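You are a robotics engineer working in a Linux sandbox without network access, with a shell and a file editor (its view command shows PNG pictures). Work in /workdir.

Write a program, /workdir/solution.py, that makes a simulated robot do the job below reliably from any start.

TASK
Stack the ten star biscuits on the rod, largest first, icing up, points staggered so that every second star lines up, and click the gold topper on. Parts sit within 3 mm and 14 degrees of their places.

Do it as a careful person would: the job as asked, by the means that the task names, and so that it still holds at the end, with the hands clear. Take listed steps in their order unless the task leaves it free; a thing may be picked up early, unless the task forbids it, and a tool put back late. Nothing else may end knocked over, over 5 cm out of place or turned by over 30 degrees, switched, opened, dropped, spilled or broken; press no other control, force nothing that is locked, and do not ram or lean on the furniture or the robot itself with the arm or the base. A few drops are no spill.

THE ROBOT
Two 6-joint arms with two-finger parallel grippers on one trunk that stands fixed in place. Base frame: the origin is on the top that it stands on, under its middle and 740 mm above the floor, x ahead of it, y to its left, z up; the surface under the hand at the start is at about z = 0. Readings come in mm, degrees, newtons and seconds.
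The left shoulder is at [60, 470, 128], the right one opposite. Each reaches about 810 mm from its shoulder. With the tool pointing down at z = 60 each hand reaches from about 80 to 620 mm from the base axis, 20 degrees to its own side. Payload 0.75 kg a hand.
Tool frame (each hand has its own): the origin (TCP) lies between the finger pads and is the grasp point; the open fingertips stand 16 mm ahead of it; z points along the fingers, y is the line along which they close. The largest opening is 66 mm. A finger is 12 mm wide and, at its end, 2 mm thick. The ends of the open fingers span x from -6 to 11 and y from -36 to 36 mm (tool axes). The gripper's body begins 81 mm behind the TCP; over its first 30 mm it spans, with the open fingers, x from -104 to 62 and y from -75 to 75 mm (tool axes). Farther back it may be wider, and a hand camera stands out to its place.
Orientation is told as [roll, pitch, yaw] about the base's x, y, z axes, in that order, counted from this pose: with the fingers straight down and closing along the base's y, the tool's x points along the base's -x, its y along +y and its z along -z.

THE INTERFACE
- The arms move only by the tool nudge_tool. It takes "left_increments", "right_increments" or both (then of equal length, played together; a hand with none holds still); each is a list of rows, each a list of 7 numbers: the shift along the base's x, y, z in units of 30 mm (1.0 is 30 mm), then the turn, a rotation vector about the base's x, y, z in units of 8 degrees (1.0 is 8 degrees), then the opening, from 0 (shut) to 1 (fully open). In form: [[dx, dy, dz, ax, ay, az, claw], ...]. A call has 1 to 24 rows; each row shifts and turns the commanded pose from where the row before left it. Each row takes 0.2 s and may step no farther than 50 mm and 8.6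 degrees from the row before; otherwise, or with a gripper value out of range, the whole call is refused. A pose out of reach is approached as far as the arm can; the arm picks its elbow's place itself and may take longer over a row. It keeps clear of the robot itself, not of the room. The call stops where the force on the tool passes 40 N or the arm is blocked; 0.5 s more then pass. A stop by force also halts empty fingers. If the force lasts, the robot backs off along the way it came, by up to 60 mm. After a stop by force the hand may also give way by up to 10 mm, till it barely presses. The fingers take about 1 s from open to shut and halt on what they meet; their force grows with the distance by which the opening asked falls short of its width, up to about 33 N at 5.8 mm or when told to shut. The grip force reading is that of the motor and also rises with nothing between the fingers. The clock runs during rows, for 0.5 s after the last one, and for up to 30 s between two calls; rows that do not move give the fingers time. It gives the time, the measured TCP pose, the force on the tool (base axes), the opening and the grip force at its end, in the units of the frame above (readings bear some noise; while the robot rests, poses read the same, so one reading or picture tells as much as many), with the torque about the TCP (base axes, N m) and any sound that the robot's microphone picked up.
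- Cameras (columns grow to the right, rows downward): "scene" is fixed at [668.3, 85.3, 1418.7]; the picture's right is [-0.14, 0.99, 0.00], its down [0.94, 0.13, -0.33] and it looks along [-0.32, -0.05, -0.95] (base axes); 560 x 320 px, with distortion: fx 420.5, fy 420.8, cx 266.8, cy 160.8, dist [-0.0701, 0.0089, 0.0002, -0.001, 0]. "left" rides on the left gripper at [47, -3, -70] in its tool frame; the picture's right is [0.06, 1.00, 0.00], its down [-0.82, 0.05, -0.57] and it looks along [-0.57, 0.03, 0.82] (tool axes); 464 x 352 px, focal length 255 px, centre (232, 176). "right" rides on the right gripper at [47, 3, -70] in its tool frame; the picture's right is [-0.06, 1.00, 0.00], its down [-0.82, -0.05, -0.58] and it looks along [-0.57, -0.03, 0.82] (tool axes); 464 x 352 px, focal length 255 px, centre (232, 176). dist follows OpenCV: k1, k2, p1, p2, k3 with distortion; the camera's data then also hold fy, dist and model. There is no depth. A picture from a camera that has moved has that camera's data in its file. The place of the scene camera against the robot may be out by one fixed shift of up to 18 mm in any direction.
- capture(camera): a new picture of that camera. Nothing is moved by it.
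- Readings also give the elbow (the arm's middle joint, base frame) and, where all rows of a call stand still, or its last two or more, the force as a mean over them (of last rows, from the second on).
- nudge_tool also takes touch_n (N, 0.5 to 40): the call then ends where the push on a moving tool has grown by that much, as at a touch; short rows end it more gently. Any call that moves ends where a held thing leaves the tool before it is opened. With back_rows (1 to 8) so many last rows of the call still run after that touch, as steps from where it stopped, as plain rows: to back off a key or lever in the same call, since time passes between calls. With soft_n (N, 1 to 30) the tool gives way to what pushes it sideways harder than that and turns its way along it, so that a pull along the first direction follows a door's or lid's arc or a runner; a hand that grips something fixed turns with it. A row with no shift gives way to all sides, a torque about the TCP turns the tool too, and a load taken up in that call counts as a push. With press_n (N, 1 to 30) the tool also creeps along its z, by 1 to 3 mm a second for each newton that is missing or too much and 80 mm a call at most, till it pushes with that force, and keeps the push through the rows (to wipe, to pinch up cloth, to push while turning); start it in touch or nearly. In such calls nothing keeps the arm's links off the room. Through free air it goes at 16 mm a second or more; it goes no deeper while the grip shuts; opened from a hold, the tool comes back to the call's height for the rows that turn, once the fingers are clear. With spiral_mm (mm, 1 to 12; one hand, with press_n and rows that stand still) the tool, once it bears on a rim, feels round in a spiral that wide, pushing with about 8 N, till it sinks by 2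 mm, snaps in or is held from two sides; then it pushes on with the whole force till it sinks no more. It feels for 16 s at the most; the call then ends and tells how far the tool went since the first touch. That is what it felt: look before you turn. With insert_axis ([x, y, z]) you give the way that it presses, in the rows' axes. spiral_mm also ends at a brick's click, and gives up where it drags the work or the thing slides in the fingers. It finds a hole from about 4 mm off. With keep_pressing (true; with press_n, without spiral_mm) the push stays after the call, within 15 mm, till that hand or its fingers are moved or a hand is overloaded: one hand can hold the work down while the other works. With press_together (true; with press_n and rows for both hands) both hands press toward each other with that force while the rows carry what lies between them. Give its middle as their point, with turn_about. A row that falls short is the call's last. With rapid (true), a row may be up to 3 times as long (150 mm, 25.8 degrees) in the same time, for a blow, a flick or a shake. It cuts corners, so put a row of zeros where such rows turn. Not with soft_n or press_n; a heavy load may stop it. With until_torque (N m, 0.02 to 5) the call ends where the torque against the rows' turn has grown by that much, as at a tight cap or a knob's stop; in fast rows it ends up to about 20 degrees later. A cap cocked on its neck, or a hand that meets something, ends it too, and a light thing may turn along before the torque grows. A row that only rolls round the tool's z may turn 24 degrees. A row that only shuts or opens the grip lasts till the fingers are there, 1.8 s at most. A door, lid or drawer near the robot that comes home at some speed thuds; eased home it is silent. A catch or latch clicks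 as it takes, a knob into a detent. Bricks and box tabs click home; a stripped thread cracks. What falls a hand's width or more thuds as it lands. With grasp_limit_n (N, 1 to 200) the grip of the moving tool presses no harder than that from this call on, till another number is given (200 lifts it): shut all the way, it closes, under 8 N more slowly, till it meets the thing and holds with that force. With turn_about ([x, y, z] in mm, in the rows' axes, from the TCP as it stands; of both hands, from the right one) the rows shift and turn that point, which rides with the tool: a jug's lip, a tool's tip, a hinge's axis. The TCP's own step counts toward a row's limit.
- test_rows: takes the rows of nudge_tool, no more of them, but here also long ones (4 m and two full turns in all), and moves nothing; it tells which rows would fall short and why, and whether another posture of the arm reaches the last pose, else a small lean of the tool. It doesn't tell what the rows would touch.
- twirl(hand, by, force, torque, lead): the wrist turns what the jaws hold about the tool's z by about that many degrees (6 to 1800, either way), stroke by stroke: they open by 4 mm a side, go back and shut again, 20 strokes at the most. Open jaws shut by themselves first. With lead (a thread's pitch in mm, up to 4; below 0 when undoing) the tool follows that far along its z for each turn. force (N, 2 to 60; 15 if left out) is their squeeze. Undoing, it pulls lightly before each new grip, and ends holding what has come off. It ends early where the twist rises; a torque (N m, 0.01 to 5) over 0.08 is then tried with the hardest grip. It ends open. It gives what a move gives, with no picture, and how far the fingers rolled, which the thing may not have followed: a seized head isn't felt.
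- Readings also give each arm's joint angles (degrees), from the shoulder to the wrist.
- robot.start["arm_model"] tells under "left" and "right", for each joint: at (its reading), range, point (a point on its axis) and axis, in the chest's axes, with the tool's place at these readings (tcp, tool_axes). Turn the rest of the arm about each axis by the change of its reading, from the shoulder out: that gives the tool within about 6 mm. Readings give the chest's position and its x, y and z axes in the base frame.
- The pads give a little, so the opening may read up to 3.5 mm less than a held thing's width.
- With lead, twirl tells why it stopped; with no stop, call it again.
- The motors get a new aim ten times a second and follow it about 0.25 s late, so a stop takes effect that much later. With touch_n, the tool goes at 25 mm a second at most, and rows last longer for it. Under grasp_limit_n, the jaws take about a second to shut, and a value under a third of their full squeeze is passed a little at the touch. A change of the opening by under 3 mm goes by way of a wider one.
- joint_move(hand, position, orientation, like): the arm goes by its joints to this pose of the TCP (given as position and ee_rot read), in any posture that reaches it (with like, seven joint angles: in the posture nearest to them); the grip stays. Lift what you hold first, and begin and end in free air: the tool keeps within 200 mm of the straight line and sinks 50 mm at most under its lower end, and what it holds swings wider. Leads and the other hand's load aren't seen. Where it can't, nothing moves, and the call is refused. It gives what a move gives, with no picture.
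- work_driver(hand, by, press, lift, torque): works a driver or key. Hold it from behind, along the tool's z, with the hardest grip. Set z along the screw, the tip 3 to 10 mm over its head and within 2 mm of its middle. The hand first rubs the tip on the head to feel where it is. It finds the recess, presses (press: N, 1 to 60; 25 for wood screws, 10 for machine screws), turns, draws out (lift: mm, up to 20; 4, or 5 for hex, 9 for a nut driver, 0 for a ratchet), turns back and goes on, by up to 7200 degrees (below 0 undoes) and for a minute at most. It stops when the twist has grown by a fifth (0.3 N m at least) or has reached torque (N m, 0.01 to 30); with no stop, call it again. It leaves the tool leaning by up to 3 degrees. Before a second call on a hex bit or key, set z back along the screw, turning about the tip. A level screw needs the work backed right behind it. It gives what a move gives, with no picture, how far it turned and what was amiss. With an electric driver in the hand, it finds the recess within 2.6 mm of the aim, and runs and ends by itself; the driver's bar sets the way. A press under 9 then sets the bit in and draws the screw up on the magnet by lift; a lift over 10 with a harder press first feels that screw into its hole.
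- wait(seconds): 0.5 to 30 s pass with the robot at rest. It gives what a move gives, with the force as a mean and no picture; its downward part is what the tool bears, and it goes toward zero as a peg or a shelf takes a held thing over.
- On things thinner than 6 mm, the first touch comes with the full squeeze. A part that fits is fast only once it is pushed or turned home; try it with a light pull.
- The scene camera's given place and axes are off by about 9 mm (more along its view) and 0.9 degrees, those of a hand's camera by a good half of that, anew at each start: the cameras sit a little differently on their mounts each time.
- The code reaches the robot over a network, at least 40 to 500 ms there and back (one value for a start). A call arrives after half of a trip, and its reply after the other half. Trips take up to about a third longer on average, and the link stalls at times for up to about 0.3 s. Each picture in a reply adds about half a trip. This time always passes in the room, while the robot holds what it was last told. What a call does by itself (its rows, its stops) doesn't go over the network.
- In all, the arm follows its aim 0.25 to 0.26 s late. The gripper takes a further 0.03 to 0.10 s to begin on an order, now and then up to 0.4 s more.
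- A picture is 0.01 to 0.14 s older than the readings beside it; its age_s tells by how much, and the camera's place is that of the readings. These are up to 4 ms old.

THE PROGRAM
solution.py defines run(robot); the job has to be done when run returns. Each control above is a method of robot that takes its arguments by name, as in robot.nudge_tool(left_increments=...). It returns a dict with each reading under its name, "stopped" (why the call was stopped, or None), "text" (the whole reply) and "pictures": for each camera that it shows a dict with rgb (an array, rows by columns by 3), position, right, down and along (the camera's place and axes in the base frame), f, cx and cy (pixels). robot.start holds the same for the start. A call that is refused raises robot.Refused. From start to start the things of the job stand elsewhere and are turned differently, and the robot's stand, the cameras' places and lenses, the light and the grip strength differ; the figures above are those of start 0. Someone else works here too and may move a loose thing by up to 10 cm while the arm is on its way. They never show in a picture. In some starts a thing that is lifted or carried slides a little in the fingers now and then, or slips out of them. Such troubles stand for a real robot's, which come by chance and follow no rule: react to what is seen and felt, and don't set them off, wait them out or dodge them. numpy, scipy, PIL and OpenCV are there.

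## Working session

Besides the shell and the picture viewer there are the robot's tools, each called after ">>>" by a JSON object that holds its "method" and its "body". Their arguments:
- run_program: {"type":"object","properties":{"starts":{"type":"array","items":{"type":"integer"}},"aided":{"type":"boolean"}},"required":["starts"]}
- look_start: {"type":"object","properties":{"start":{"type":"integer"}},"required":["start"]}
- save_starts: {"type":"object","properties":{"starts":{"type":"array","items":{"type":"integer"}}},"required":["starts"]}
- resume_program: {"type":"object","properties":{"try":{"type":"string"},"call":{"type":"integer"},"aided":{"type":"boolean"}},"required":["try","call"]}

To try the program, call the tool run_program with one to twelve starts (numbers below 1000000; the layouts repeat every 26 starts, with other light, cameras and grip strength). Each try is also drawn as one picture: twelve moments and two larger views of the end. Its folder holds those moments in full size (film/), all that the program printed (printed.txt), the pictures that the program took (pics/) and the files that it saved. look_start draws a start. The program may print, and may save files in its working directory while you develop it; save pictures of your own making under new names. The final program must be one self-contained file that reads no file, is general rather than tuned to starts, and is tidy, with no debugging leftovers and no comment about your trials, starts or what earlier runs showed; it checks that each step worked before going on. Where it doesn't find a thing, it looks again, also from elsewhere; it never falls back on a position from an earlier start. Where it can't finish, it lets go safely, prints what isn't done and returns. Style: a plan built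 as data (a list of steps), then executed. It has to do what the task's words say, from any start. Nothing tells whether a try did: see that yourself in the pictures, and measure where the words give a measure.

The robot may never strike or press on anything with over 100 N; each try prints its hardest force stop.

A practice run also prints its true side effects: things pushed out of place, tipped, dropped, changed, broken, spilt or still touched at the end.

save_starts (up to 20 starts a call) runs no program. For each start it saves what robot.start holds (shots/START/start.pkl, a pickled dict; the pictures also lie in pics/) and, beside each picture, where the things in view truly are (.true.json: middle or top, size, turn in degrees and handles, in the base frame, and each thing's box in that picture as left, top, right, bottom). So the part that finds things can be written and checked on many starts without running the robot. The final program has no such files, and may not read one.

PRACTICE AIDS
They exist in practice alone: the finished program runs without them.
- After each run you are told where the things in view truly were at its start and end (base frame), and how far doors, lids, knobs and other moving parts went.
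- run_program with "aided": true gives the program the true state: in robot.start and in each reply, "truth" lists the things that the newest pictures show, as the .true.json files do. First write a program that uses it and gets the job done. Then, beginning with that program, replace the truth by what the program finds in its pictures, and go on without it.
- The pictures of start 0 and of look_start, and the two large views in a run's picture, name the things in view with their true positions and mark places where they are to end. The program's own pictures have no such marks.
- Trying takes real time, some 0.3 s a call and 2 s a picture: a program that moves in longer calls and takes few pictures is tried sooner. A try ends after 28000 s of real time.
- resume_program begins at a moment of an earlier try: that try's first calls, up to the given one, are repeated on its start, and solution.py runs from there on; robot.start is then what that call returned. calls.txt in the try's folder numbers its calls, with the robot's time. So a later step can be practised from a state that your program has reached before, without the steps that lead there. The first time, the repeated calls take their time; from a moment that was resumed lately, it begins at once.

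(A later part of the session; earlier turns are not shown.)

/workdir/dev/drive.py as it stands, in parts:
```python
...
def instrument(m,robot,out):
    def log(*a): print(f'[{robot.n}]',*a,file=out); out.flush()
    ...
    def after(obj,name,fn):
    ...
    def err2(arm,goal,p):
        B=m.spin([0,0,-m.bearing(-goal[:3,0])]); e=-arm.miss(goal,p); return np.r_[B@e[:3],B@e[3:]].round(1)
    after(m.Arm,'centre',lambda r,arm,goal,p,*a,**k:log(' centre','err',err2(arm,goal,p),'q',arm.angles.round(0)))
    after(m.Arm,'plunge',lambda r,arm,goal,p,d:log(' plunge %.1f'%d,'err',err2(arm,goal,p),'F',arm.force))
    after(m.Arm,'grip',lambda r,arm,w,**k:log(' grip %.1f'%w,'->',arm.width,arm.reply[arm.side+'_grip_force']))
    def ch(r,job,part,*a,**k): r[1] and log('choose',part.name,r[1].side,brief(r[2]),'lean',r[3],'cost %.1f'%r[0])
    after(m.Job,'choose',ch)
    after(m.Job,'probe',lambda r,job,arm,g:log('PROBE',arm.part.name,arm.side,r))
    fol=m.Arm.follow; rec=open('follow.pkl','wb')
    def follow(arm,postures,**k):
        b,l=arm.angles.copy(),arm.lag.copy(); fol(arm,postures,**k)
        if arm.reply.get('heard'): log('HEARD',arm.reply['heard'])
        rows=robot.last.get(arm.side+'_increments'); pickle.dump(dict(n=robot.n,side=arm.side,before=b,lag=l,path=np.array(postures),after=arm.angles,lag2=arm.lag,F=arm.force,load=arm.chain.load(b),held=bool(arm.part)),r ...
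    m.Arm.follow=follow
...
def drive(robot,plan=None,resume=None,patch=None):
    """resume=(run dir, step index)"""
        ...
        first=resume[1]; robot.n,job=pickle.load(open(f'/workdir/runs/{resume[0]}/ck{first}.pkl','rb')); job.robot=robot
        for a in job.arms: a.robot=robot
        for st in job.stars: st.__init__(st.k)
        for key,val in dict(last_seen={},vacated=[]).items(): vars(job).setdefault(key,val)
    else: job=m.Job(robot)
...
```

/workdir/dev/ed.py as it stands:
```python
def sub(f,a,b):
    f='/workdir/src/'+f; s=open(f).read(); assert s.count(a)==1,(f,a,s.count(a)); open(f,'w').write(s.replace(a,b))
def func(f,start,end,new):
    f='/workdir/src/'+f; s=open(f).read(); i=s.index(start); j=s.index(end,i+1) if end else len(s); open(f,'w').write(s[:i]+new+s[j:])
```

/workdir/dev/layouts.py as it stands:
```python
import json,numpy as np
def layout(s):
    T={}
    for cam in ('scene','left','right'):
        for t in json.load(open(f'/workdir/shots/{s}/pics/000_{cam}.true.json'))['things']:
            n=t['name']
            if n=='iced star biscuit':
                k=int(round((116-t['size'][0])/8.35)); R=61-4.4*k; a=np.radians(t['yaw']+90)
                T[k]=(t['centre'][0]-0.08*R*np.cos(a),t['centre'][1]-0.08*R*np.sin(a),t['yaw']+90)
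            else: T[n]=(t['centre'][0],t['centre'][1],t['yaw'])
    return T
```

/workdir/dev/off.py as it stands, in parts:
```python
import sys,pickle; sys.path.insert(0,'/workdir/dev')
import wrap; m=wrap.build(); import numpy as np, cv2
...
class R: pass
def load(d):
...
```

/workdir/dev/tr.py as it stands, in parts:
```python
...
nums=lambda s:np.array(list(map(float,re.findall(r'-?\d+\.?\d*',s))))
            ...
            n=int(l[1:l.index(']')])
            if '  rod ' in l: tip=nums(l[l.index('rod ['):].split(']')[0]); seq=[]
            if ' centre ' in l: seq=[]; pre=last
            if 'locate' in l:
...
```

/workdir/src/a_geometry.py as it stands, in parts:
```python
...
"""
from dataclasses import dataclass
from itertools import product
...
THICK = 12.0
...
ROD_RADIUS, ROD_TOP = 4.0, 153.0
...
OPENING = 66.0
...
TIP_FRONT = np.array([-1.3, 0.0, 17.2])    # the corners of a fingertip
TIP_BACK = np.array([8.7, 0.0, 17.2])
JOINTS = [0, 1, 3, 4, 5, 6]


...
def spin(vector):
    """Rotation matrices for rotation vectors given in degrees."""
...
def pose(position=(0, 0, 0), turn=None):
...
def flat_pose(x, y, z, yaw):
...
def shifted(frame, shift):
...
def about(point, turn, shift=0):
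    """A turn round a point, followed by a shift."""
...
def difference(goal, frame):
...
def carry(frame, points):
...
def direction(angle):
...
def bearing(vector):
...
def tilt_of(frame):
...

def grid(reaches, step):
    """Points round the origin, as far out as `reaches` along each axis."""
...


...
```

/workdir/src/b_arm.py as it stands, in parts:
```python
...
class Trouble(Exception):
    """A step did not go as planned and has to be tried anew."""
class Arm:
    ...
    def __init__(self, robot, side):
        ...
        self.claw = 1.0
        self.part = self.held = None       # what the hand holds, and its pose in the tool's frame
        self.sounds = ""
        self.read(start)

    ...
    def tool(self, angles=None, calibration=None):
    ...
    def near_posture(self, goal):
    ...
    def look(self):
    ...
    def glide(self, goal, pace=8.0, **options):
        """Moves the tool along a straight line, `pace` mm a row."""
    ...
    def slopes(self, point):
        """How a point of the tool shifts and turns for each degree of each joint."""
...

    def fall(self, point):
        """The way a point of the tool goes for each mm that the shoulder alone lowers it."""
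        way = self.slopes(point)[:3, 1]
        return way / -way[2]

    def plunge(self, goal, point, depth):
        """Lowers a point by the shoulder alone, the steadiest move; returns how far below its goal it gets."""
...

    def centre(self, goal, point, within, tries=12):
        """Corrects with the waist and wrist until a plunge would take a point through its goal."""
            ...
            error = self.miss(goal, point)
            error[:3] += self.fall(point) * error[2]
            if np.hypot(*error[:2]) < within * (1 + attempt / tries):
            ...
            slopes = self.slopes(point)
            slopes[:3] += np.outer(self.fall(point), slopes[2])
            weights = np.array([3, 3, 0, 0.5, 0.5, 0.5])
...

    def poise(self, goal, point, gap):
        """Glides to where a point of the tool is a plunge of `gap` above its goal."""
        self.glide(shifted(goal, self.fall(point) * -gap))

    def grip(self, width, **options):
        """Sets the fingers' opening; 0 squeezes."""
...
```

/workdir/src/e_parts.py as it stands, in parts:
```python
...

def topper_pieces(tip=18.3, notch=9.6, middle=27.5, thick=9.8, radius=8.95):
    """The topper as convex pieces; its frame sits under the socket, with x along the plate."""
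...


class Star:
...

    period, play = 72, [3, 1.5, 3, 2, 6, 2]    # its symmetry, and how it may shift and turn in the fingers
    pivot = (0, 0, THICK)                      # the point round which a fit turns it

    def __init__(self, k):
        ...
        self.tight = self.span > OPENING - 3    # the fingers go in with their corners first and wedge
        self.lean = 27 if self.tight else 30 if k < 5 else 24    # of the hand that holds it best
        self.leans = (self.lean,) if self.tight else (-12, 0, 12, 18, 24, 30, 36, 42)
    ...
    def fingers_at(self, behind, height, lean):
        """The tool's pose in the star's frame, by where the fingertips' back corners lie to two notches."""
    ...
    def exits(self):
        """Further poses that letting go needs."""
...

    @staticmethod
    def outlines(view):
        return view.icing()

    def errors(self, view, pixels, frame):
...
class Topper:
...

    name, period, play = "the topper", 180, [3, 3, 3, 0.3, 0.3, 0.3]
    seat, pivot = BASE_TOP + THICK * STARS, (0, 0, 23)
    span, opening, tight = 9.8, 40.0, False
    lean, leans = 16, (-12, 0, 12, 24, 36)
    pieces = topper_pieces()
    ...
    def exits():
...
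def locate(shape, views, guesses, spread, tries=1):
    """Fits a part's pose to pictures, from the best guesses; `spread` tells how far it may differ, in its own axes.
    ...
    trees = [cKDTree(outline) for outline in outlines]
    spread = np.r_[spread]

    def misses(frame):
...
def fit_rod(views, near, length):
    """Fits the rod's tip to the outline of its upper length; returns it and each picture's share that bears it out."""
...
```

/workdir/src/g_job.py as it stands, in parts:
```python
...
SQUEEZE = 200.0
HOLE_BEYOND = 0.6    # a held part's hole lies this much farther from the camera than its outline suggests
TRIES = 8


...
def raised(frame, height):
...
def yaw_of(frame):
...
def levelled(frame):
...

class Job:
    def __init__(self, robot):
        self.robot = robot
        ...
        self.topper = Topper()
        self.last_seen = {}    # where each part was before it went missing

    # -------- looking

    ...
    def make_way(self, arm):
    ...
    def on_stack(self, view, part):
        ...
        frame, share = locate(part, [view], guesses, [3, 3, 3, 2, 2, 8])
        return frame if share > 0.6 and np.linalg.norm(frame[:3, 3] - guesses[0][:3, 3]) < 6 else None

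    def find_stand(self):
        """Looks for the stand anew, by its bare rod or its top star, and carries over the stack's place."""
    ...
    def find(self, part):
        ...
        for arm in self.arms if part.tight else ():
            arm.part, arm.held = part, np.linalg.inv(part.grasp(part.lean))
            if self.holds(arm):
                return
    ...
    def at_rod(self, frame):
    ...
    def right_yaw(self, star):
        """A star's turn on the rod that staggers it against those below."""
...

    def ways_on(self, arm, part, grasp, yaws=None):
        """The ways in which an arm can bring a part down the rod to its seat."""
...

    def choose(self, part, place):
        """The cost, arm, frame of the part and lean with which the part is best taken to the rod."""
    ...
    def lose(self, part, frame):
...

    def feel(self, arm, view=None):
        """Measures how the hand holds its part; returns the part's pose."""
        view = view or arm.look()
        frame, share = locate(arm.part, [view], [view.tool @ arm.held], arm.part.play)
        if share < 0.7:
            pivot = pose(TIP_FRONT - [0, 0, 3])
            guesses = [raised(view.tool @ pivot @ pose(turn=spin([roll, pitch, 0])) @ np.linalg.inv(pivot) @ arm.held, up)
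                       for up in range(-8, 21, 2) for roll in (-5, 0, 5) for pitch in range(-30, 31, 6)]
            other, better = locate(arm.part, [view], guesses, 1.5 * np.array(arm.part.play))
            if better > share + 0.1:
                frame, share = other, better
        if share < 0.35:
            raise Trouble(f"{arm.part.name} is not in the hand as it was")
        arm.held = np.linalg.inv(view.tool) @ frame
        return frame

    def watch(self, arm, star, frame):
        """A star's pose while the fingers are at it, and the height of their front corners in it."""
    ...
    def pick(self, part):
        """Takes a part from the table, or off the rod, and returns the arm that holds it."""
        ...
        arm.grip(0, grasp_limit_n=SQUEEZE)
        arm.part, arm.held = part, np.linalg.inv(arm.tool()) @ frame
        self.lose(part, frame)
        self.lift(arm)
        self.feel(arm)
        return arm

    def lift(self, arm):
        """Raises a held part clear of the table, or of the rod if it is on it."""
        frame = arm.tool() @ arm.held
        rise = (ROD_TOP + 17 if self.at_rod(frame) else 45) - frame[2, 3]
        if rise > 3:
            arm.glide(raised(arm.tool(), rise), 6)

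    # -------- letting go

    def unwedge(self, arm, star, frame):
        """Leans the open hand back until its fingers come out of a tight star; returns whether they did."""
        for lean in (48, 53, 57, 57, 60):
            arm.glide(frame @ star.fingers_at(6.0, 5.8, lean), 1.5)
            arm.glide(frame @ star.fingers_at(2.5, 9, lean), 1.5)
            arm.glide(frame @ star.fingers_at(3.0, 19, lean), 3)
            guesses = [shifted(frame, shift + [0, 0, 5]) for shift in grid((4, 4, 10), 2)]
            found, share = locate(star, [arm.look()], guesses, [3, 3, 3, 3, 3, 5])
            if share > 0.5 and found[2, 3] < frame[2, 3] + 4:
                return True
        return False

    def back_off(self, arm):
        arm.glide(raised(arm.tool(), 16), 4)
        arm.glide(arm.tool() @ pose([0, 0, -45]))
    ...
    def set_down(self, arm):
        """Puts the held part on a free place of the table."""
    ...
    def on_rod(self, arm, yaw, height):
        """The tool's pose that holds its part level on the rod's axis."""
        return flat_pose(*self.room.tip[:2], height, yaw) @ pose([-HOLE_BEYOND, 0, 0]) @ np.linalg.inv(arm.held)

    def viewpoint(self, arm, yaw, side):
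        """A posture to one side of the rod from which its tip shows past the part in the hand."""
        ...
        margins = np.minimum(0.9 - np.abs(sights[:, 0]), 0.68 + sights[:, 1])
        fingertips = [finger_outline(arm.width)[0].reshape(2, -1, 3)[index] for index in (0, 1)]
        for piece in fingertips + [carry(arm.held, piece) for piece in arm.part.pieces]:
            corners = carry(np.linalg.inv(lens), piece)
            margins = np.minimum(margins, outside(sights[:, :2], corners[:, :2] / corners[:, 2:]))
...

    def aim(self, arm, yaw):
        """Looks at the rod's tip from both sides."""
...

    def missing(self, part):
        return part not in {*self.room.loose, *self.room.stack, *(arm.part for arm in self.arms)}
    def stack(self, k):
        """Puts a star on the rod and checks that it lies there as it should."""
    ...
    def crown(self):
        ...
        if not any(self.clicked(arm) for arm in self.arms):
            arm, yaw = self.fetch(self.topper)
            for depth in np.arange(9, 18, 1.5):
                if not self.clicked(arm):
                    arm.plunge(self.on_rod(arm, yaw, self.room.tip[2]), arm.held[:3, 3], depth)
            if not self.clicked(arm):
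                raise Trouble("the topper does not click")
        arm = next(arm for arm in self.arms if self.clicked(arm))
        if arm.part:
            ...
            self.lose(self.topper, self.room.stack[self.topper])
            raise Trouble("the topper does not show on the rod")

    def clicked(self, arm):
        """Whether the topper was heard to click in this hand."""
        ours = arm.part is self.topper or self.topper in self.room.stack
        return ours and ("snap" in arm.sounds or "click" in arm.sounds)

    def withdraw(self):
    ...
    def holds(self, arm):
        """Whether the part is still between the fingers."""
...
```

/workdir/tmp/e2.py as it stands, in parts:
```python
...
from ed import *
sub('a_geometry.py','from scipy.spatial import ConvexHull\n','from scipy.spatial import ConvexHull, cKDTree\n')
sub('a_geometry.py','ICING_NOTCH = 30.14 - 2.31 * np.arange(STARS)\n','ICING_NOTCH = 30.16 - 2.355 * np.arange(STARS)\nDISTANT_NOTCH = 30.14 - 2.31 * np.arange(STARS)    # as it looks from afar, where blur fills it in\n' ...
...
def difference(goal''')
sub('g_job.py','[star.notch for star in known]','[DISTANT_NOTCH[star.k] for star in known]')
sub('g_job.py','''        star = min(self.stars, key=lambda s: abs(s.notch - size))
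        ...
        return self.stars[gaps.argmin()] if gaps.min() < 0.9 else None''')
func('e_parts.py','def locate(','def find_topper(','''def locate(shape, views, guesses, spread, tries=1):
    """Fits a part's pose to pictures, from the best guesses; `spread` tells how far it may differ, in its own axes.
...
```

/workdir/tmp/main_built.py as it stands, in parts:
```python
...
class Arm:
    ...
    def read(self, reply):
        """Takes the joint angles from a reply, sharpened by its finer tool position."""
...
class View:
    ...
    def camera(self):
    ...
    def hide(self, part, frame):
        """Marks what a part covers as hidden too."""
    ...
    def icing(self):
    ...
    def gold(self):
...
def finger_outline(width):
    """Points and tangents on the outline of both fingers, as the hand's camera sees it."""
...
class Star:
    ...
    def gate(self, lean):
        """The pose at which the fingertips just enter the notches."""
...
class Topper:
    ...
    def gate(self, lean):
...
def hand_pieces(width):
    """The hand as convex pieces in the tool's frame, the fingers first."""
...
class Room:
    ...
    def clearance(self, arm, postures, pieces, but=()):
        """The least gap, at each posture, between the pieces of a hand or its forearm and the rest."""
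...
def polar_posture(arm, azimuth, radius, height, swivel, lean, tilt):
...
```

```bash
cd /workdir; cp -r src tmp/src_043b; cat > tmp/e3.py <<'E'
import sys; sys.path.insert(0,'/workdir/dev')
from ed import *
# ---- arm
func('b_arm.py','    def fall(self, point):','    def plunge(','''    def fall(self, point):
        """How a point of the tool shifts and turns for each mm that the shoulder alone lowers it."""
        way = self.slopes(point)[:, 1]
        return way / -way[2]

''')
sub('b_arm.py','error[:3] += self.fall(point) * error[2]','error += self.fall(point) * error[2]')
sub('b_arm.py','slopes[:3] += np.outer(self.fall(point), slopes[2])','slopes += np.outer(self.fall(point), slopes[2])')
func('b_arm.py','    def poise(self','    def grip(','''    def poise(self, goal, point, gap):
        """Glides to where a plunge of `gap` would bring a point of the tool to its goal."""
        self.glide(self.tool(self.near_posture(goal) + [0, gap / self.slopes(point)[2, 1], 0, 0, 0, 0]))

''')
sub('b_arm.py',"""        self.part = self.held = None       # what the hand holds, and its pose in the tool's frame
""","""        self.part = None                   # what the hand holds
        self.held = self.taken = None      # its pose in the tool's frame, now and when it was taken up
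""")
sub('a_geometry.py','''TIP_BACK = np.array([8.7, 0.0, 17.2])
''','''TIP_BACK = np.array([8.7, 0.0, 17.2])
PINCH = np.array([3.7, 0.0, 14.0])         # a held part turns round this point
''')
sub('a_geometry.py','''def grid(reaches''','''def lean_of(held):
    """How far the hand leans against a part that it holds."""
    return np.degrees(np.arctan2(held[2, 0], -held[2, 2]))


def grid(reaches''')
# ---- parts
sub('e_parts.py','thick=9.8, radius=8.95','thick=9.8, radius=9.0')
sub('e_parts.py','''    period, play = 72, [3, 1.5, 3, 2, 6, 2]    # its symmetry, and how it may shift and turn in the fingers
    pivot = (0, 0, THICK)                      # the point round which a fit turns it
''','''    period = 72              # its symmetry
    pivot = (0, 0, THICK)    # the point round which a fit turns it
    catch = 1.5              # how far off its hole still takes the rod
''')
sub('e_parts.py','30 if k < 5 else 24 ','30 if k < 5 else 20 ')
sub('e_parts.py','''    @staticmethod
    def outlines(view):
        return view.icing()
''','''    def slips(self, held, taken):
        """Where to seek the star in the hand: guesses, their spread, how many to try and the share that will do."""
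        yield [held @ pose(shift) for shift in grid((3, 0, 3), 1.5)], [3, 1.5, 3, 2, 6, 2], 1, 0.7
        yield [held @ about(self.pivot, [0, pitch, 0], shift + [0, 0, 4]) for pitch in range(-30, 31, 6)
               for shift in grid((8, 0, 14), 2)], [4, 2, 4, 4, 9, 3], 4, 0.7

    @staticmethod
    def outlines(view):
        return view.icing()
''')
sub('e_parts.py','''    name, period, play = "the topper", 180, [3, 3, 3, 0.3, 0.3, 0.3]
''','''    name, period, catch = "the topper", 180, 1.1
''')
sub('e_parts.py','lean, leans = 16, (-12, 0, 12, 24, 36)','lean, leans = 8, (-12, 0, 8, 16, 24, 36)')
sub('e_parts.py','''    @staticmethod
    def outlines(view):
        return view.gold()
''','''    def slips(self, held, taken):
        """As for a star.  The camera cannot tell a slide from a swing, so once measured the topper only swings."""
        if taken is not None:
            yield [taken @ about(self.pivot, [0, pitch, 0]) for pitch in range(-24, 25, 3)], [0.2, 0.5, 0.2, 0.3, 5, 0.3], 1, 0.5
        yield [held @ pose(shift) for shift in grid((3, 0, 9), 1.5)], [3, 3, 3, 0.3, 0.3, 0.3], 2, 0.5

    @staticmethod
    def outlines(view):
        return view.gold()
''')
sub('e_parts.py','''    spread = np.r_[spread]
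''','')
# ---- job
sub('g_job.py','''HOLE_BEYOND = 0.6    # a held part's hole lies this much farther from the camera than its outline suggests
TRIES = 8
''','''SHORT = 0.4       # a hole takes the rod best when it comes down this much short of it
BINDING = 10.0    # the tilt at which a star binds on the rod
TRIES = 10
''')
sub('g_job.py','pose([-HOLE_BEYOND, 0, 0])','pose([-SHORT, 0, 0])')
sub('g_job.py','''class Job:
''','''def search_spot(catch, misses):
    """The spot round the rod's measured place that is likeliest to take a hole after so many misses."""
    spots = grid((4.5, 4.5, 0), 0.25)
    odds = (1 + ((spots[:, 0] + 0.05) / 2.4) ** 2 + (spots[:, 1] / 1.6) ** 2) ** -3
    hits = np.exp(-(np.linalg.norm(spots[:, None, :2] - spots[:, :2], axis=2) / catch) ** 4)
    for _ in range(misses):
        odds *= 1 - 0.85 * hits[(hits @ odds).argmax()]
    return spots[(hits @ odds).argmax()]


class Job:
''')
sub('g_job.py','''        self.last_seen = {}    # where each part was before it went missing
''','''        self.last_seen = {}        # where each part was before it went missing
        self.misses = Counter()    # how often each part has missed the rod's tip
''')
sub('a_geometry.py','from dataclasses import dataclass','from collections import Counter\nfrom dataclasses import dataclass')
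sub('g_job.py','return frame if share > 0.6 and','return frame if share > 0.5 and')
func('g_job.py','    def ways_on(','    def choose(','''    def ways_on(self, arm, part, grasp, later=None):
        """The ways in which an arm can bring a part down the rod, perhaps with another grasp later on."""
        free = part is self.topper or part.k == 0
        yaws = range(0, 360, 15) if free else self.right_yaw(part) + np.arange(0, 360, 72)
        seats = [flat_pose(*self.room.tip[:2], part.seat, yaw) for yaw in yaws]
        heights = np.linspace(0, ROD_TOP + 25 - part.seat, 4)
        tools = [raised(grasp if later is None else later, height) for height in heights[:2]]
        return self.ways(arm, part, seats, tools + [raised(grasp, height) for height in heights[2:]] + part.exits())

    def free(self, arm, goal):
        """Whether a hand that holds a part at the rod can take a pose."""
        posture = arm.posture(goal)
        return posture is not None and self.room.clearance(
            arm, [posture], hand_pieces(arm.part.opening), self.room.stack)[0] > 0

''')
func('g_job.py','    def feel(','    def watch(','''    def feel(self, arm, view=None):
        """Measures how the hand holds its part; returns the part's pose."""
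        view, frame, share = view or arm.look(), None, 0.25
        for guesses, spread, tries, enough in arm.part.slips(arm.held, arm.taken):
            other, better = locate(arm.part, [view], [view.tool @ guess for guess in guesses], spread, tries)
            if better > share + 0.1:
                frame, share = other, better
            if share > enough:
                break
        if frame is None:
            raise Trouble(f"{arm.part.name} is not in the hand as it was")
        arm.held = np.linalg.inv(view.tool) @ frame
        arm.taken = arm.held if arm.taken is None else arm.taken
        return frame

''')
sub('g_job.py','''            arm.part, arm.held = part, np.linalg.inv(part.grasp(part.lean))
''','''            arm.part, arm.held, arm.taken = part, np.linalg.inv(part.grasp(part.lean)), None
''')
sub('g_job.py','''        arm.part, arm.held = part, np.linalg.inv(arm.tool()) @ frame
        self.lose(part, frame)
        self.lift(arm)
        self.feel(arm)
        return arm
''','''        arm.part, arm.held, arm.taken = part, np.linalg.inv(arm.tool()) @ frame, None
        self.lose(part, frame)
        self.lift(arm)
        return arm
''')
func('g_job.py','    def lift(','    # -------- letting go','''    def lift(self, arm):
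        """Raises a held part straight up until it is clear of the table, or of the rod if it is on it."""
        frame = arm.tool() @ arm.held
        height = ROD_TOP + 22 if self.at_rod(frame) else 45
        for _ in range(4):
            if frame[2, 3] > height - 7:
                return
            arm.glide(raised(arm.tool(), height - frame[2, 3]), 6)
            frame = self.feel(arm)
        raise Trouble(f"{arm.part.name} does not come up")

''')
func('g_job.py','    def unwedge(','    def back_off(','''    def unwedge(self, arm, star, frame):
        """Leans the open hand back until its fingers come out of a tight star; returns whether they did."""
        for lean, roll in ((48, 0), (53, 0), (57, 0), (53, 9), (53, -9), (58, 13), (58, -13)):
            rolled = frame @ about([0, -np.sign(roll) * OPENING / 2, 6], [roll, 0, 0])
            arm.glide(rolled @ star.fingers_at(6.0, 5.8, lean), 1.5)
            arm.glide(rolled @ star.fingers_at(2.5, 9, lean), 1.5)
            arm.glide(rolled @ star.fingers_at(3.0, 19, lean), 3)
            guesses = [shifted(frame, shift + [0, 0, 5]) for shift in grid((4, 4, 10), 2)]
            found, share = locate(star, [arm.look()], guesses, [3, 3, 3, 3, 3, 5])
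            if share > 0.5 and found[2, 3] < frame[2, 3] + 4:
                return True
        return False

''')
sub('g_job.py','''        fingertips = [finger_outline(arm.width)[0].reshape(2, -1, 3)[index] for index in (0, 1)]
        for piece in fingertips + [carry(arm.held, piece) for piece in arm.part.pieces]:
''','''        fingers = [finger[:8] for finger in hand_pieces(arm.width)[:2]]
        for piece in fingers + [carry(arm.held, piece) for piece in arm.part.pieces]:
''')
func('g_job.py','    def aim(','    def missing(','''    def look_past(self, arm):
        """A picture of what shows past the part in the hand."""
        view = arm.look()
        view.hide(arm.part, self.feel(arm, view))
        return view

    def aim(self, arm, yaw):
        """Looks at the rod's tip from both sides."""
        views = []
        for side in (-1, 1):
            self.room.go(arm, self.viewpoint(arm, yaw, side))
            views.append(self.look_past(arm))
        tip, shares = fit_rod(views, self.room.tip, min(70, ROD_TOP - arm.part.seat - 4))
        if shares.min() < 0.5:
            self.find_stand()
            raise Trouble("the rod is not where it was")
        self.room.tip = tip

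    def line_up(self, arm):
        """From just over the rod, corrects how far to one side it stands."""
        view = self.look_past(arm)
        tip, (share,) = fit_rod([view], self.room.tip, min(110, ROD_TOP - arm.part.seat - 4))
        aside = direction(bearing(tip - view.camera[:3, 3]) + 90)
        shift = (tip - self.room.tip) @ aside
        if share > 0.45 and abs(shift) < 2.5 and arm.part is not self.topper:
            self.room.tip = self.room.tip + 0.8 * shift * aside

    def probe(self, arm, goal):
        """Lowers the part onto the rod's tip by small steps; False as soon as it tips up or stops."""
        hole, before = arm.held[:3, 3], arm.held
        for depth, within in ((-5.5, 0.7), (-1.0, 0.45)):
            arm.plunge(goal, hole, depth)
            arm.centre(goal, hole, within)
        for depth in (2.5, 4.5, 6.5, 8.5, 10.5):
            arm.plunge(goal, hole, depth)
            reached = self.room.tip[2] - self.feel(arm)[2, 3]
            slip = difference(arm.held, before)
            if reached > 5:
                return True
            if np.linalg.norm(slip[3:]) > 2.5 or np.linalg.norm(slip[:2]) > 2 or reached < depth - 3.5:
                break
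            if reached < 2:
                arm.centre(goal, hole, 0.7, 3)
        return False

    def swung(self, arm):
        """Whether the topper has moved in the fingers too far to be sure of its pose."""
        slip = difference(arm.held, arm.taken)
        return arm.part is self.topper and (np.linalg.norm(slip[:3]) > 2 or np.linalg.norm(slip[3:]) > 4.5)

    def thread(self, arm, yaw):
        """Feels the part's hole onto the rod's tip, always at the likeliest spot not yet tried."""
        for _ in range(6):
            offset = spin([0, 0, yaw]) @ search_spot(arm.part.catch, self.misses[arm.part])

            def goal():
                return shifted(self.on_rod(arm, yaw, self.room.tip[2]), offset)

            if not self.free(arm, raised(goal(), 15)):
                break
            arm.poise(goal(), arm.held[:3, 3], 15)
            self.line_up(arm)
            if self.swung(arm):
                break
            if self.probe(arm, goal()) or self.clicked(arm):
                return
            self.misses[arm.part] += 1
            arm.glide(raised(arm.tool(), 12))
            if self.clicked(arm):
                return
        raise Trouble(f"{arm.part.name} does not go onto the rod")

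    def straighten(self, arm, yaw, extra):
        """Turns a threaded star back in the fingers: the hand leans while the rod holds the star."""
        pitch = arm.part.lean - 2 - lean_of(arm.held)
        goal = self.on_rod(arm, yaw, (arm.tool() @ arm.held)[2, 3]) @ about(PINCH, [0, -pitch - BINDING - extra, 0])
        if pitch < 0 or not self.free(arm, goal):
            raise Trouble(f"{arm.part.name} has shifted in the fingers")
        arm.glide(goal)

    def lower(self, arm, yaw):
        """Guides a threaded star down the rod, step by step, until it rests on the stack.

        The hand keeps a little ahead: the hole's near side slides on the rod, its far side would tip and lock.
        """
        star, lead, extra = arm.part, 1.3, 0.0
        frame, seat = arm.tool() @ arm.held, star.seat + self.room.tip[2] - ROD_TOP
        for _ in range(24):
            way = frame[2, 3] - seat - 4
            if way < 5:
                break
            drop = 0 if tilt_of(frame) > 6 else way / np.ceil(way / (24 if star.tight else 36))
            before = arm.held
            goal = shifted(self.on_rod(arm, yaw, frame[2, 3] - drop), lead * direction(yaw))
            if drop == 0 or self.free(arm, raised(goal, -4)):
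                arm.glide(goal, 5)
            else:
                self.straighten(arm, yaw, extra)
                extra += 2.5
            frame = self.feel(arm)
            if lean_of(arm.held) < lean_of(before) - 1:
                lead = min(lead + 0.9, 4)
        if way > 5 or arm.plunge(self.on_rod(arm, yaw, seat), arm.held[:3, 3], 0.0) < -5:
            raise Trouble(f"{star.name} sticks on the rod")

    def press(self, arm, yaw):
        """Keeps the threaded topper upright and pushes it down, step by step, until it clicks."""
        for depth in np.arange(8, 17, 1.5):
            if self.clicked(arm):
                return
            frame = self.feel(arm)
            if tilt_of(frame) > 3.5:
                arm.glide(levelled(frame) @ np.linalg.inv(arm.held))
            arm.plunge(self.on_rod(arm, yaw, self.room.tip[2]), arm.held[:3, 3], depth)
        if not self.clicked(arm):
            self.lift(arm)
            self.set_down(arm)
            raise Trouble("the topper does not click")

    def fetch(self, part):
        """Brings a part onto the rod's tip; returns the arm that holds it and the part's turn."""
        arm = next((arm for arm in self.arms if arm.part), None) or self.pick(part)
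        grasp = np.linalg.inv(arm.held)
        ways = self.ways_on(arm, part, grasp) or part.tight and self.ways_on(arm, part, grasp, part.grasp(part.lean))
        if not ways or self.swung(arm):
            self.set_down(arm)
            raise Trouble(f"{part.name} has to be gripped anew")
        yaw = yaw_of(ways[0][1])
        self.make_way(arm)
        self.aim(arm, yaw)
        arm.sounds = ""
        self.thread(arm, yaw)
        return arm, yaw

''')
sub('g_job.py','''            arm, yaw = self.fetch(self.topper)
            for depth in np.arange(9, 18, 1.5):
                if not self.clicked(arm):
                    arm.plunge(self.on_rod(arm, yaw, self.room.tip[2]), arm.held[:3, 3], depth)
            if not self.clicked(arm):
                raise Trouble("the topper does not click")
''','''            self.press(*self.fetch(self.topper))
''')
sub('g_job.py','''        """Whether the topper was heard to click in this hand."""
        ours = arm.part is self.topper or self.topper in self.room.stack
        return ours and ("snap" in arm.sounds or "click" in arm.sounds)
''','''        """Whether the topper was heard to click in this hand, and not to pop off again."""
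        ours = arm.part is self.topper or self.topper in self.room.stack
        return ours and max(arm.sounds.rfind("snap"), arm.sounds.rfind("click")) > arm.sounds.rfind("pop")
''')
E
python3 tmp/e3.py; grep -h HEARD runs/04[0-3]*/log.txt | sed 's/\[[0-9]*\]//' | sort | uniq -c; cd dev; python3 -c "
from off import *
for c in (1.5,1.1): print([tuple(m.search_spot(c,i)[:2].tolist()) for i in range(14)])"
```

```text
      1  HEARD pop
      7  HEARD snap
[(0.0, 0.0), (-1.0, 0.0), (1.25, 0.0), (-2.0, 0.0), (0.5, -1.25), (0.5, 1.5), (2.5, 0.0), (-1.75, -1.5), (-1.75, 1.5), (-3.5, 0.0), (2.25, -1.5), (2.25, 1.5), (-0.25, -2.0), (-0.25, 1.75)]
[(0.0, 0.0), (-1.0, 0.0), (1.25, 0.0), (0.0, 1.0), (0.0, -1.25), (-2.0, 0.0), (2.0, 0.0), (-1.5, 1.25), (-1.5, -1.25), (1.25, 1.5), (1.25, -1.25), (-3.0, 0.0), (3.0, 0.25), (0.0, 0.0)]
```

```bash
cd /workdir; cat > tmp/e4.py <<'E'
import sys; sys.path.insert(0,'/workdir/dev')
from ed import *
sub('g_job.py','odds *= 1 - 0.85 * hits','odds *= 1 - 0.92 * hits')
sub('g_job.py','''            raise Trouble("the topper does not show on the rod")
''','''            raise Trouble("the topper does not show on the rod")
        if not self.clicked(arm):
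            raise Trouble("the topper has come loose")
''')
s=open('/workdir/dev/drive.py').read()
s=s.replace("    fol=m.Arm.follow;","    after(m.Job,'line_up',lambda r,job,arm:log('LINEUP',job.room.tip,job.misses[arm.part]))\n    after(m.Job,'straighten',lambda r,job,arm,*a:log('STRAIGHTEN',m.lean_of(arm.held).round(1),a))\n    fol=m.Arm.follow;")
s=s.replace("dict(last_seen={},vacated=[])","dict(last_seen={},misses=m.Counter())").replace("for a in job.arms: a.robot=robot","for a in job.arms: a.robot=robot; vars(a).setdefault('taken',None)")
open('/workdir/dev/drive.py','w').write(s)
s=open('/workdir/dev/tr.py').read()
s=s.replace("if '  rod ' in l: tip=nums(l[l.index('rod ['):].split(']')[0]); seq=[]\n            if ' centre ' in l: seq=[]; pre=last","if 'LINEUP' in l: tip=nums(l[l.index('UP ['):].split(']')[0]); seq=[]; pre=last")
open('/workdir/dev/tr.py','w').write(s)
E
python3 tmp/e4.py; cd dev; python3 -c "
from off import *
for c in (1.5,1.1): print([tuple(m.search_spot(c,i)[:2].tolist()) for i in range(14)])"; cd ..; (time python3 dev/dry.py 0 1 2 3 4 5 6 7 8 9 10 11 12 > tmp/dry1.txt 2>&1 &) ; time python3 dev/dry.py 13 14 15 16 17 18 19 20 22 23 24 25 > tmp/dry2.txt 2>&1; sleep 20; cat tmp/dry1.txt tmp/dry2.txt
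```

```text
[(0.0, 0.0), (-1.25, 0.0), (1.5, 0.0), (0.0, -1.5), (0.0, 1.5), (-2.5, 0.0), (2.5, 0.0), (-2.0, -1.75), (-2.0, 1.75), (2.0, -1.75), (2.0, 1.75), (-3.75, 0.0), (3.75, 0.0), (0.0, 0.0)]
[(0.0, 0.0), (-1.25, 0.0), (1.25, 0.0), (0.0, -1.25), (0.0, 1.25), (-2.25, 0.0), (2.0, -0.5), (1.75, 1.25), (-1.5, -1.25), (-1.5, 1.25), (1.25, -1.5), (3.25, 0.25), (-3.25, 0.0), (0.0, 0.25)]
0 r27(cost 5) r30 l30 r24 l24 r18 r18 r18 l18 r18 l16(7s)
1 r27(cost 4) r30 l30 r30 l24 r24 l18 r18 l18 l18 l24(4s)
2 r27(cost 4) l30(5s) l30 l24 l30(6s) r18 l18 r18 r18 l18 l8
3 r27(cost 4) l30 l24 r30 l24 r18 l18 r18 r18(4s) r18 r8
4 r27(cost 4) r30 l24 r30 l24(gap 2) r18 l18 r18 l18 l18 r8
5 r27(gap 5)(cost 5) r30 l30(4s) r24 l24 r18 l18 r18 l18 r18 r8
6 r27(gap -4) l30 l30 l30 l30(4s) r18 r18 r18(5s) l18 r24(gap 8) l8
7 r27 l24 l30 r30 l18 l18 l18 r24 l18 r24 l0
8 r27(cost 4) r30 l30 r24 l30 r18 r18 r18 l30 r24 r8
9 r27(gap 4) l30 l24 r24 l24 r18 r18 r18 l18 r18 l8
10 r27(cost 4) r30 l30 r24 l12 r30 r18 r18 l18 r18 r8
11 r27 l30 l24 r30 l24 r18 l18 l18 l18 r18 l8
12 r27(gap -5)(cost 5) r30(5s) l30(4s) r24 l30 r18 l18 l18 l18 r18 l8
13 r27(cost 5) r30 l30 r24 r30 r18 r24 r18 l18 r18 l16
14 r27(cost 4) r30 l30 l30 l30(5s) r18 l24 r18 l18 l36 l16
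15 r27 l30 l24 r30 l30(gap 7) r18 l18 r18 l18 l18 l8
16 r27(cost 4) r30(5s) l30 r24 l30 r18 l18 r18 r18 r18 l16
17 r27(cost 4) l30(5s) l30 r24 r24 r18 l24 r18 r18(4s) r18 l16(8s)
18 r27(cost 4) r30 l30 r24 l36(gap 5) r12 l18 r18 l18 r18 r0
19 r27 l30 l30 l30 l12 l18 l18 r18(gap 6) l18 r18 l8
20 r27(cost 5) r30 l30 r24 l24 r18 r30 r18 l18 r18 r8
22 r27(gap -4)(cost 4) r30(5s) l24 r24 l24(6s) r18 l18 r18 l18 r18 l8
23 r27(cost 5) r30 l36 r24 l30 r18 r24 r18 l24 r18 l24
24 r27(cost 4) r30 l30 r24 l30 l24 r18 l18 l18 r18 l8
25 r27(gap 2) l30 l24 l30(5s) l18(gap 0)(10s) l18 l18 r18 r18 r18(4s) l8
real	4m26.734s
user	4m23.238s
sys	0m0.790s

real	4m45.782s
user	4m41.950s
sys	0m0.830s
```

```bash
cd /workdir; grep -n "=== step" runs/043_start3/log.txt | head -3; cat > solution.py <<'E'
import sys; sys.path.insert(0,'/workdir/dev'); import drive
import numpy as np
def patch(m):
    f=m.search_spot
    m.search_spot=lambda c,n: np.array([3.5,0,0]) if n<2 else f(c,n-2)
    m.TRIES=3
def run(robot): drive.drive(robot,lambda m:[('survey',),('stack',0),('stack',1)],('043_start3',1),patch)
E
cat > tmp/d1.py <<'E'
import sys; sys.path.insert(0,'/workdir/dev')
from off import *
for s in (6,12,22):
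    r=R(); r.start=pickle.load(open(f'/workdir/shots/{s}/start.pkl','rb')); job=m.Job(r); L=layout(s); room=job.room
    def travel(arm,*ps):
        pieces=m.hand_pieces(arm.width)+([m.carry(arm.held,arm.part.corners)] if arm.part else [])
        c=[arm.angles,*ps]; path=np.vstack([np.linspace(a,b,20) for a,b in zip(c,c[1:])])
        g=room.clearance(arm,path,pieces); i=g.argmin()
        print(s,len(path),i,g[i].round(1),arm.tool(path[i])[:3,3].round(),[room.clearance(arm,[path[i]],[p])[0].round() for p in pieces],room.tip)
        arm.angles=np.array(ps[-1])
    m.Arm.travel=travel
    for a in job.arms: a.angles=m.polar_posture(a,*m.PARKED)
    for k in range(10): room.loose[job.stars[k]]=m.flat_pose(L[k][0],L[k][1],0,L[k][2])
    t=L['star topper']; room.loose[job.topper]=m.flat_pose(t[0],t[1],0,t[2]); room.tip=np.r_[L['biscuit tree stand'][:2],153.]
    part=job.stars[0]
    _,arm,frame,lean=job.choose(part,room.loose[part]); arm.width=66
    room.go(arm,arm.posture(m.raised(frame@part.gate(lean),45)))
    arm.part,arm.held=part,np.linalg.inv(part.grasp(lean)); del room.loose[part]; arm.width=part.span; arm.claw=0
    arm.angles=arm.posture(m.raised(frame@part.grasp(lean),45))
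    ways=job.ways_on(arm,part,part.grasp(lean)); yaw=m.yaw_of(ways[0][1])
    for side in (-1,1): room.go(arm,job.viewpoint(arm,yaw,side))
E
python3 tmp/d1.py
```

```text
1:[0] === step 0 survey []
4:[52] === step 1 stack [0]
6 20 19 33.9 [  59. -300.   75.] [np.float64(34.0), np.float64(34.0), np.float64(62.0), np.float64(41.0), np.float64(96.0), np.float64(92.0)] [251.  28. 153.]
6 60 0 -4.3 [  61. -300.   69.] [np.float64(37.0), np.float64(85.0), np.float64(58.0), np.float64(41.0), np.float64(84.0), np.float64(88.0), np.float64(-4.0)] [251.  28. 153.]
6 60 1 18.4 [327.  51. 197.] [np.float64(48.0), np.float64(101.0), np.float64(127.0), np.float64(108.0), np.float64(164.0), np.float64(157.0), np.float64(18.0)] [251.  28. 153.]
12 20 19 21.7 [ 102. -308.   75.] [np.float64(22.0), np.float64(22.0), np.float64(93.0), np.float64(85.0), np.float64(119.0), np.float64(97.0)] [196. -40. 153.]
12 100 0 -5.1 [ 101. -306.   69.] [np.float64(29.0), np.float64(19.0), np.float64(101.0), np.float64(104.0), np.float64(88.0), np.float64(122.0), np.float64(-5.0)] [196. -40. 153.]
12 60 0 21.7 [262.   6. 197.] [np.float64(49.0), np.float64(103.0), np.float64(116.0), np.float64(104.0), np.float64(137.0), np.float64(136.0), np.float64(22.0)] [196. -40. 153.]
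22 20 19 33.9 [  80. -301.   75.] [np.float64(34.0), np.float64(34.0), np.float64(64.0), np.float64(40.0), np.float64(97.0), np.float64(94.0)] [174.  16. 153.]
22 60 0 -4.1 [  78. -301.   69.] [np.float64(84.0), np.float64(37.0), np.float64(60.0), np.float64(44.0), np.float64(84.0), np.float64(90.0), np.float64(-4.0)] [174.  16. 153.]
22 60 0 21.6 [240.  62. 197.] [np.float64(49.0), np.float64(103.0), np.float64(119.0), np.float64(104.0), np.float64(161.0), np.float64(156.0), np.float64(22.0)] [174.  16. 153.]
```

>>> {"method": "resume_program", "body": {"try": "043_start3", "call": 52, "aided": true}}

```text
start 3: the program ran to its end; ended at 302 s after 160 calls; force stops 0; side effects: none; picture: runs/044_start3/film.png
truly, at the start (base frame, mm): biscuit tree stand middle [185.0, 23.0, 77.0], turned 35.0 degrees; iced star biscuit middle [116.0, -271.0, 6.0], turned -100.0 degrees; iced star biscuit middle [321.0, 460.0, 6.0], turned -76.0 degrees; iced star biscuit middle [446.0, 295.0, 6.0], turned -125.0 degrees; iced star biscuit middle [521.0, -113.0, 6.0], turned -3.0 degrees; iced star biscuit middle [265.0, 264.0, 6.0], turned -176.0 degrees; iced star biscuit middle [346.0, -169.0, 6.0], turned -139.0 degrees; iced star biscuit middle [512.0, 56.0, 6.0], turned 71.0 degrees; iced star biscuit middle [282.0, -407.0, 6.0], turned -112.0 degrees; iced star biscuit middle [400.0, -65.0, 6.0], turned -21.0 degrees; iced star biscuit middle [403.0, -312.0, 6.0], turned 47.0 degrees; star topper middle [256.0, -207.0, 23.0], turned -47.0 degrees
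truly, at the end (base frame, mm): biscuit tree stand middle [184.0, 21.0, 77.0], turned 36.0 degrees; iced star biscuit middle [180.0, 24.0, 28.0], turned 47.0 degrees; iced star biscuit middle [188.0, 24.0, 40.0], turned -61.0 degrees; iced star biscuit middle [446.0, 295.0, 6.0], turned -125.0 degrees; iced star biscuit middle [521.0, -113.0, 6.0], turned -3.0 degrees; iced star biscuit middle [265.0, 264.0, 6.0], turned -176.0 degrees; iced star biscuit middle [346.0, -169.0, 6.0], turned -139.0 degrees; iced star biscuit middle [512.0, 56.0, 6.0], turned 71.0 degrees; iced star biscuit middle [282.0, -407.0, 6.0], turned -112.0 degrees; iced star biscuit middle [400.0, -65.0, 6.0], turned -21.0 degrees; iced star biscuit middle [403.0, -312.0, 6.0], turned 47.0 degrees; star topper middle [256.0, -207.0, 23.0], turned -47.0 degrees
```

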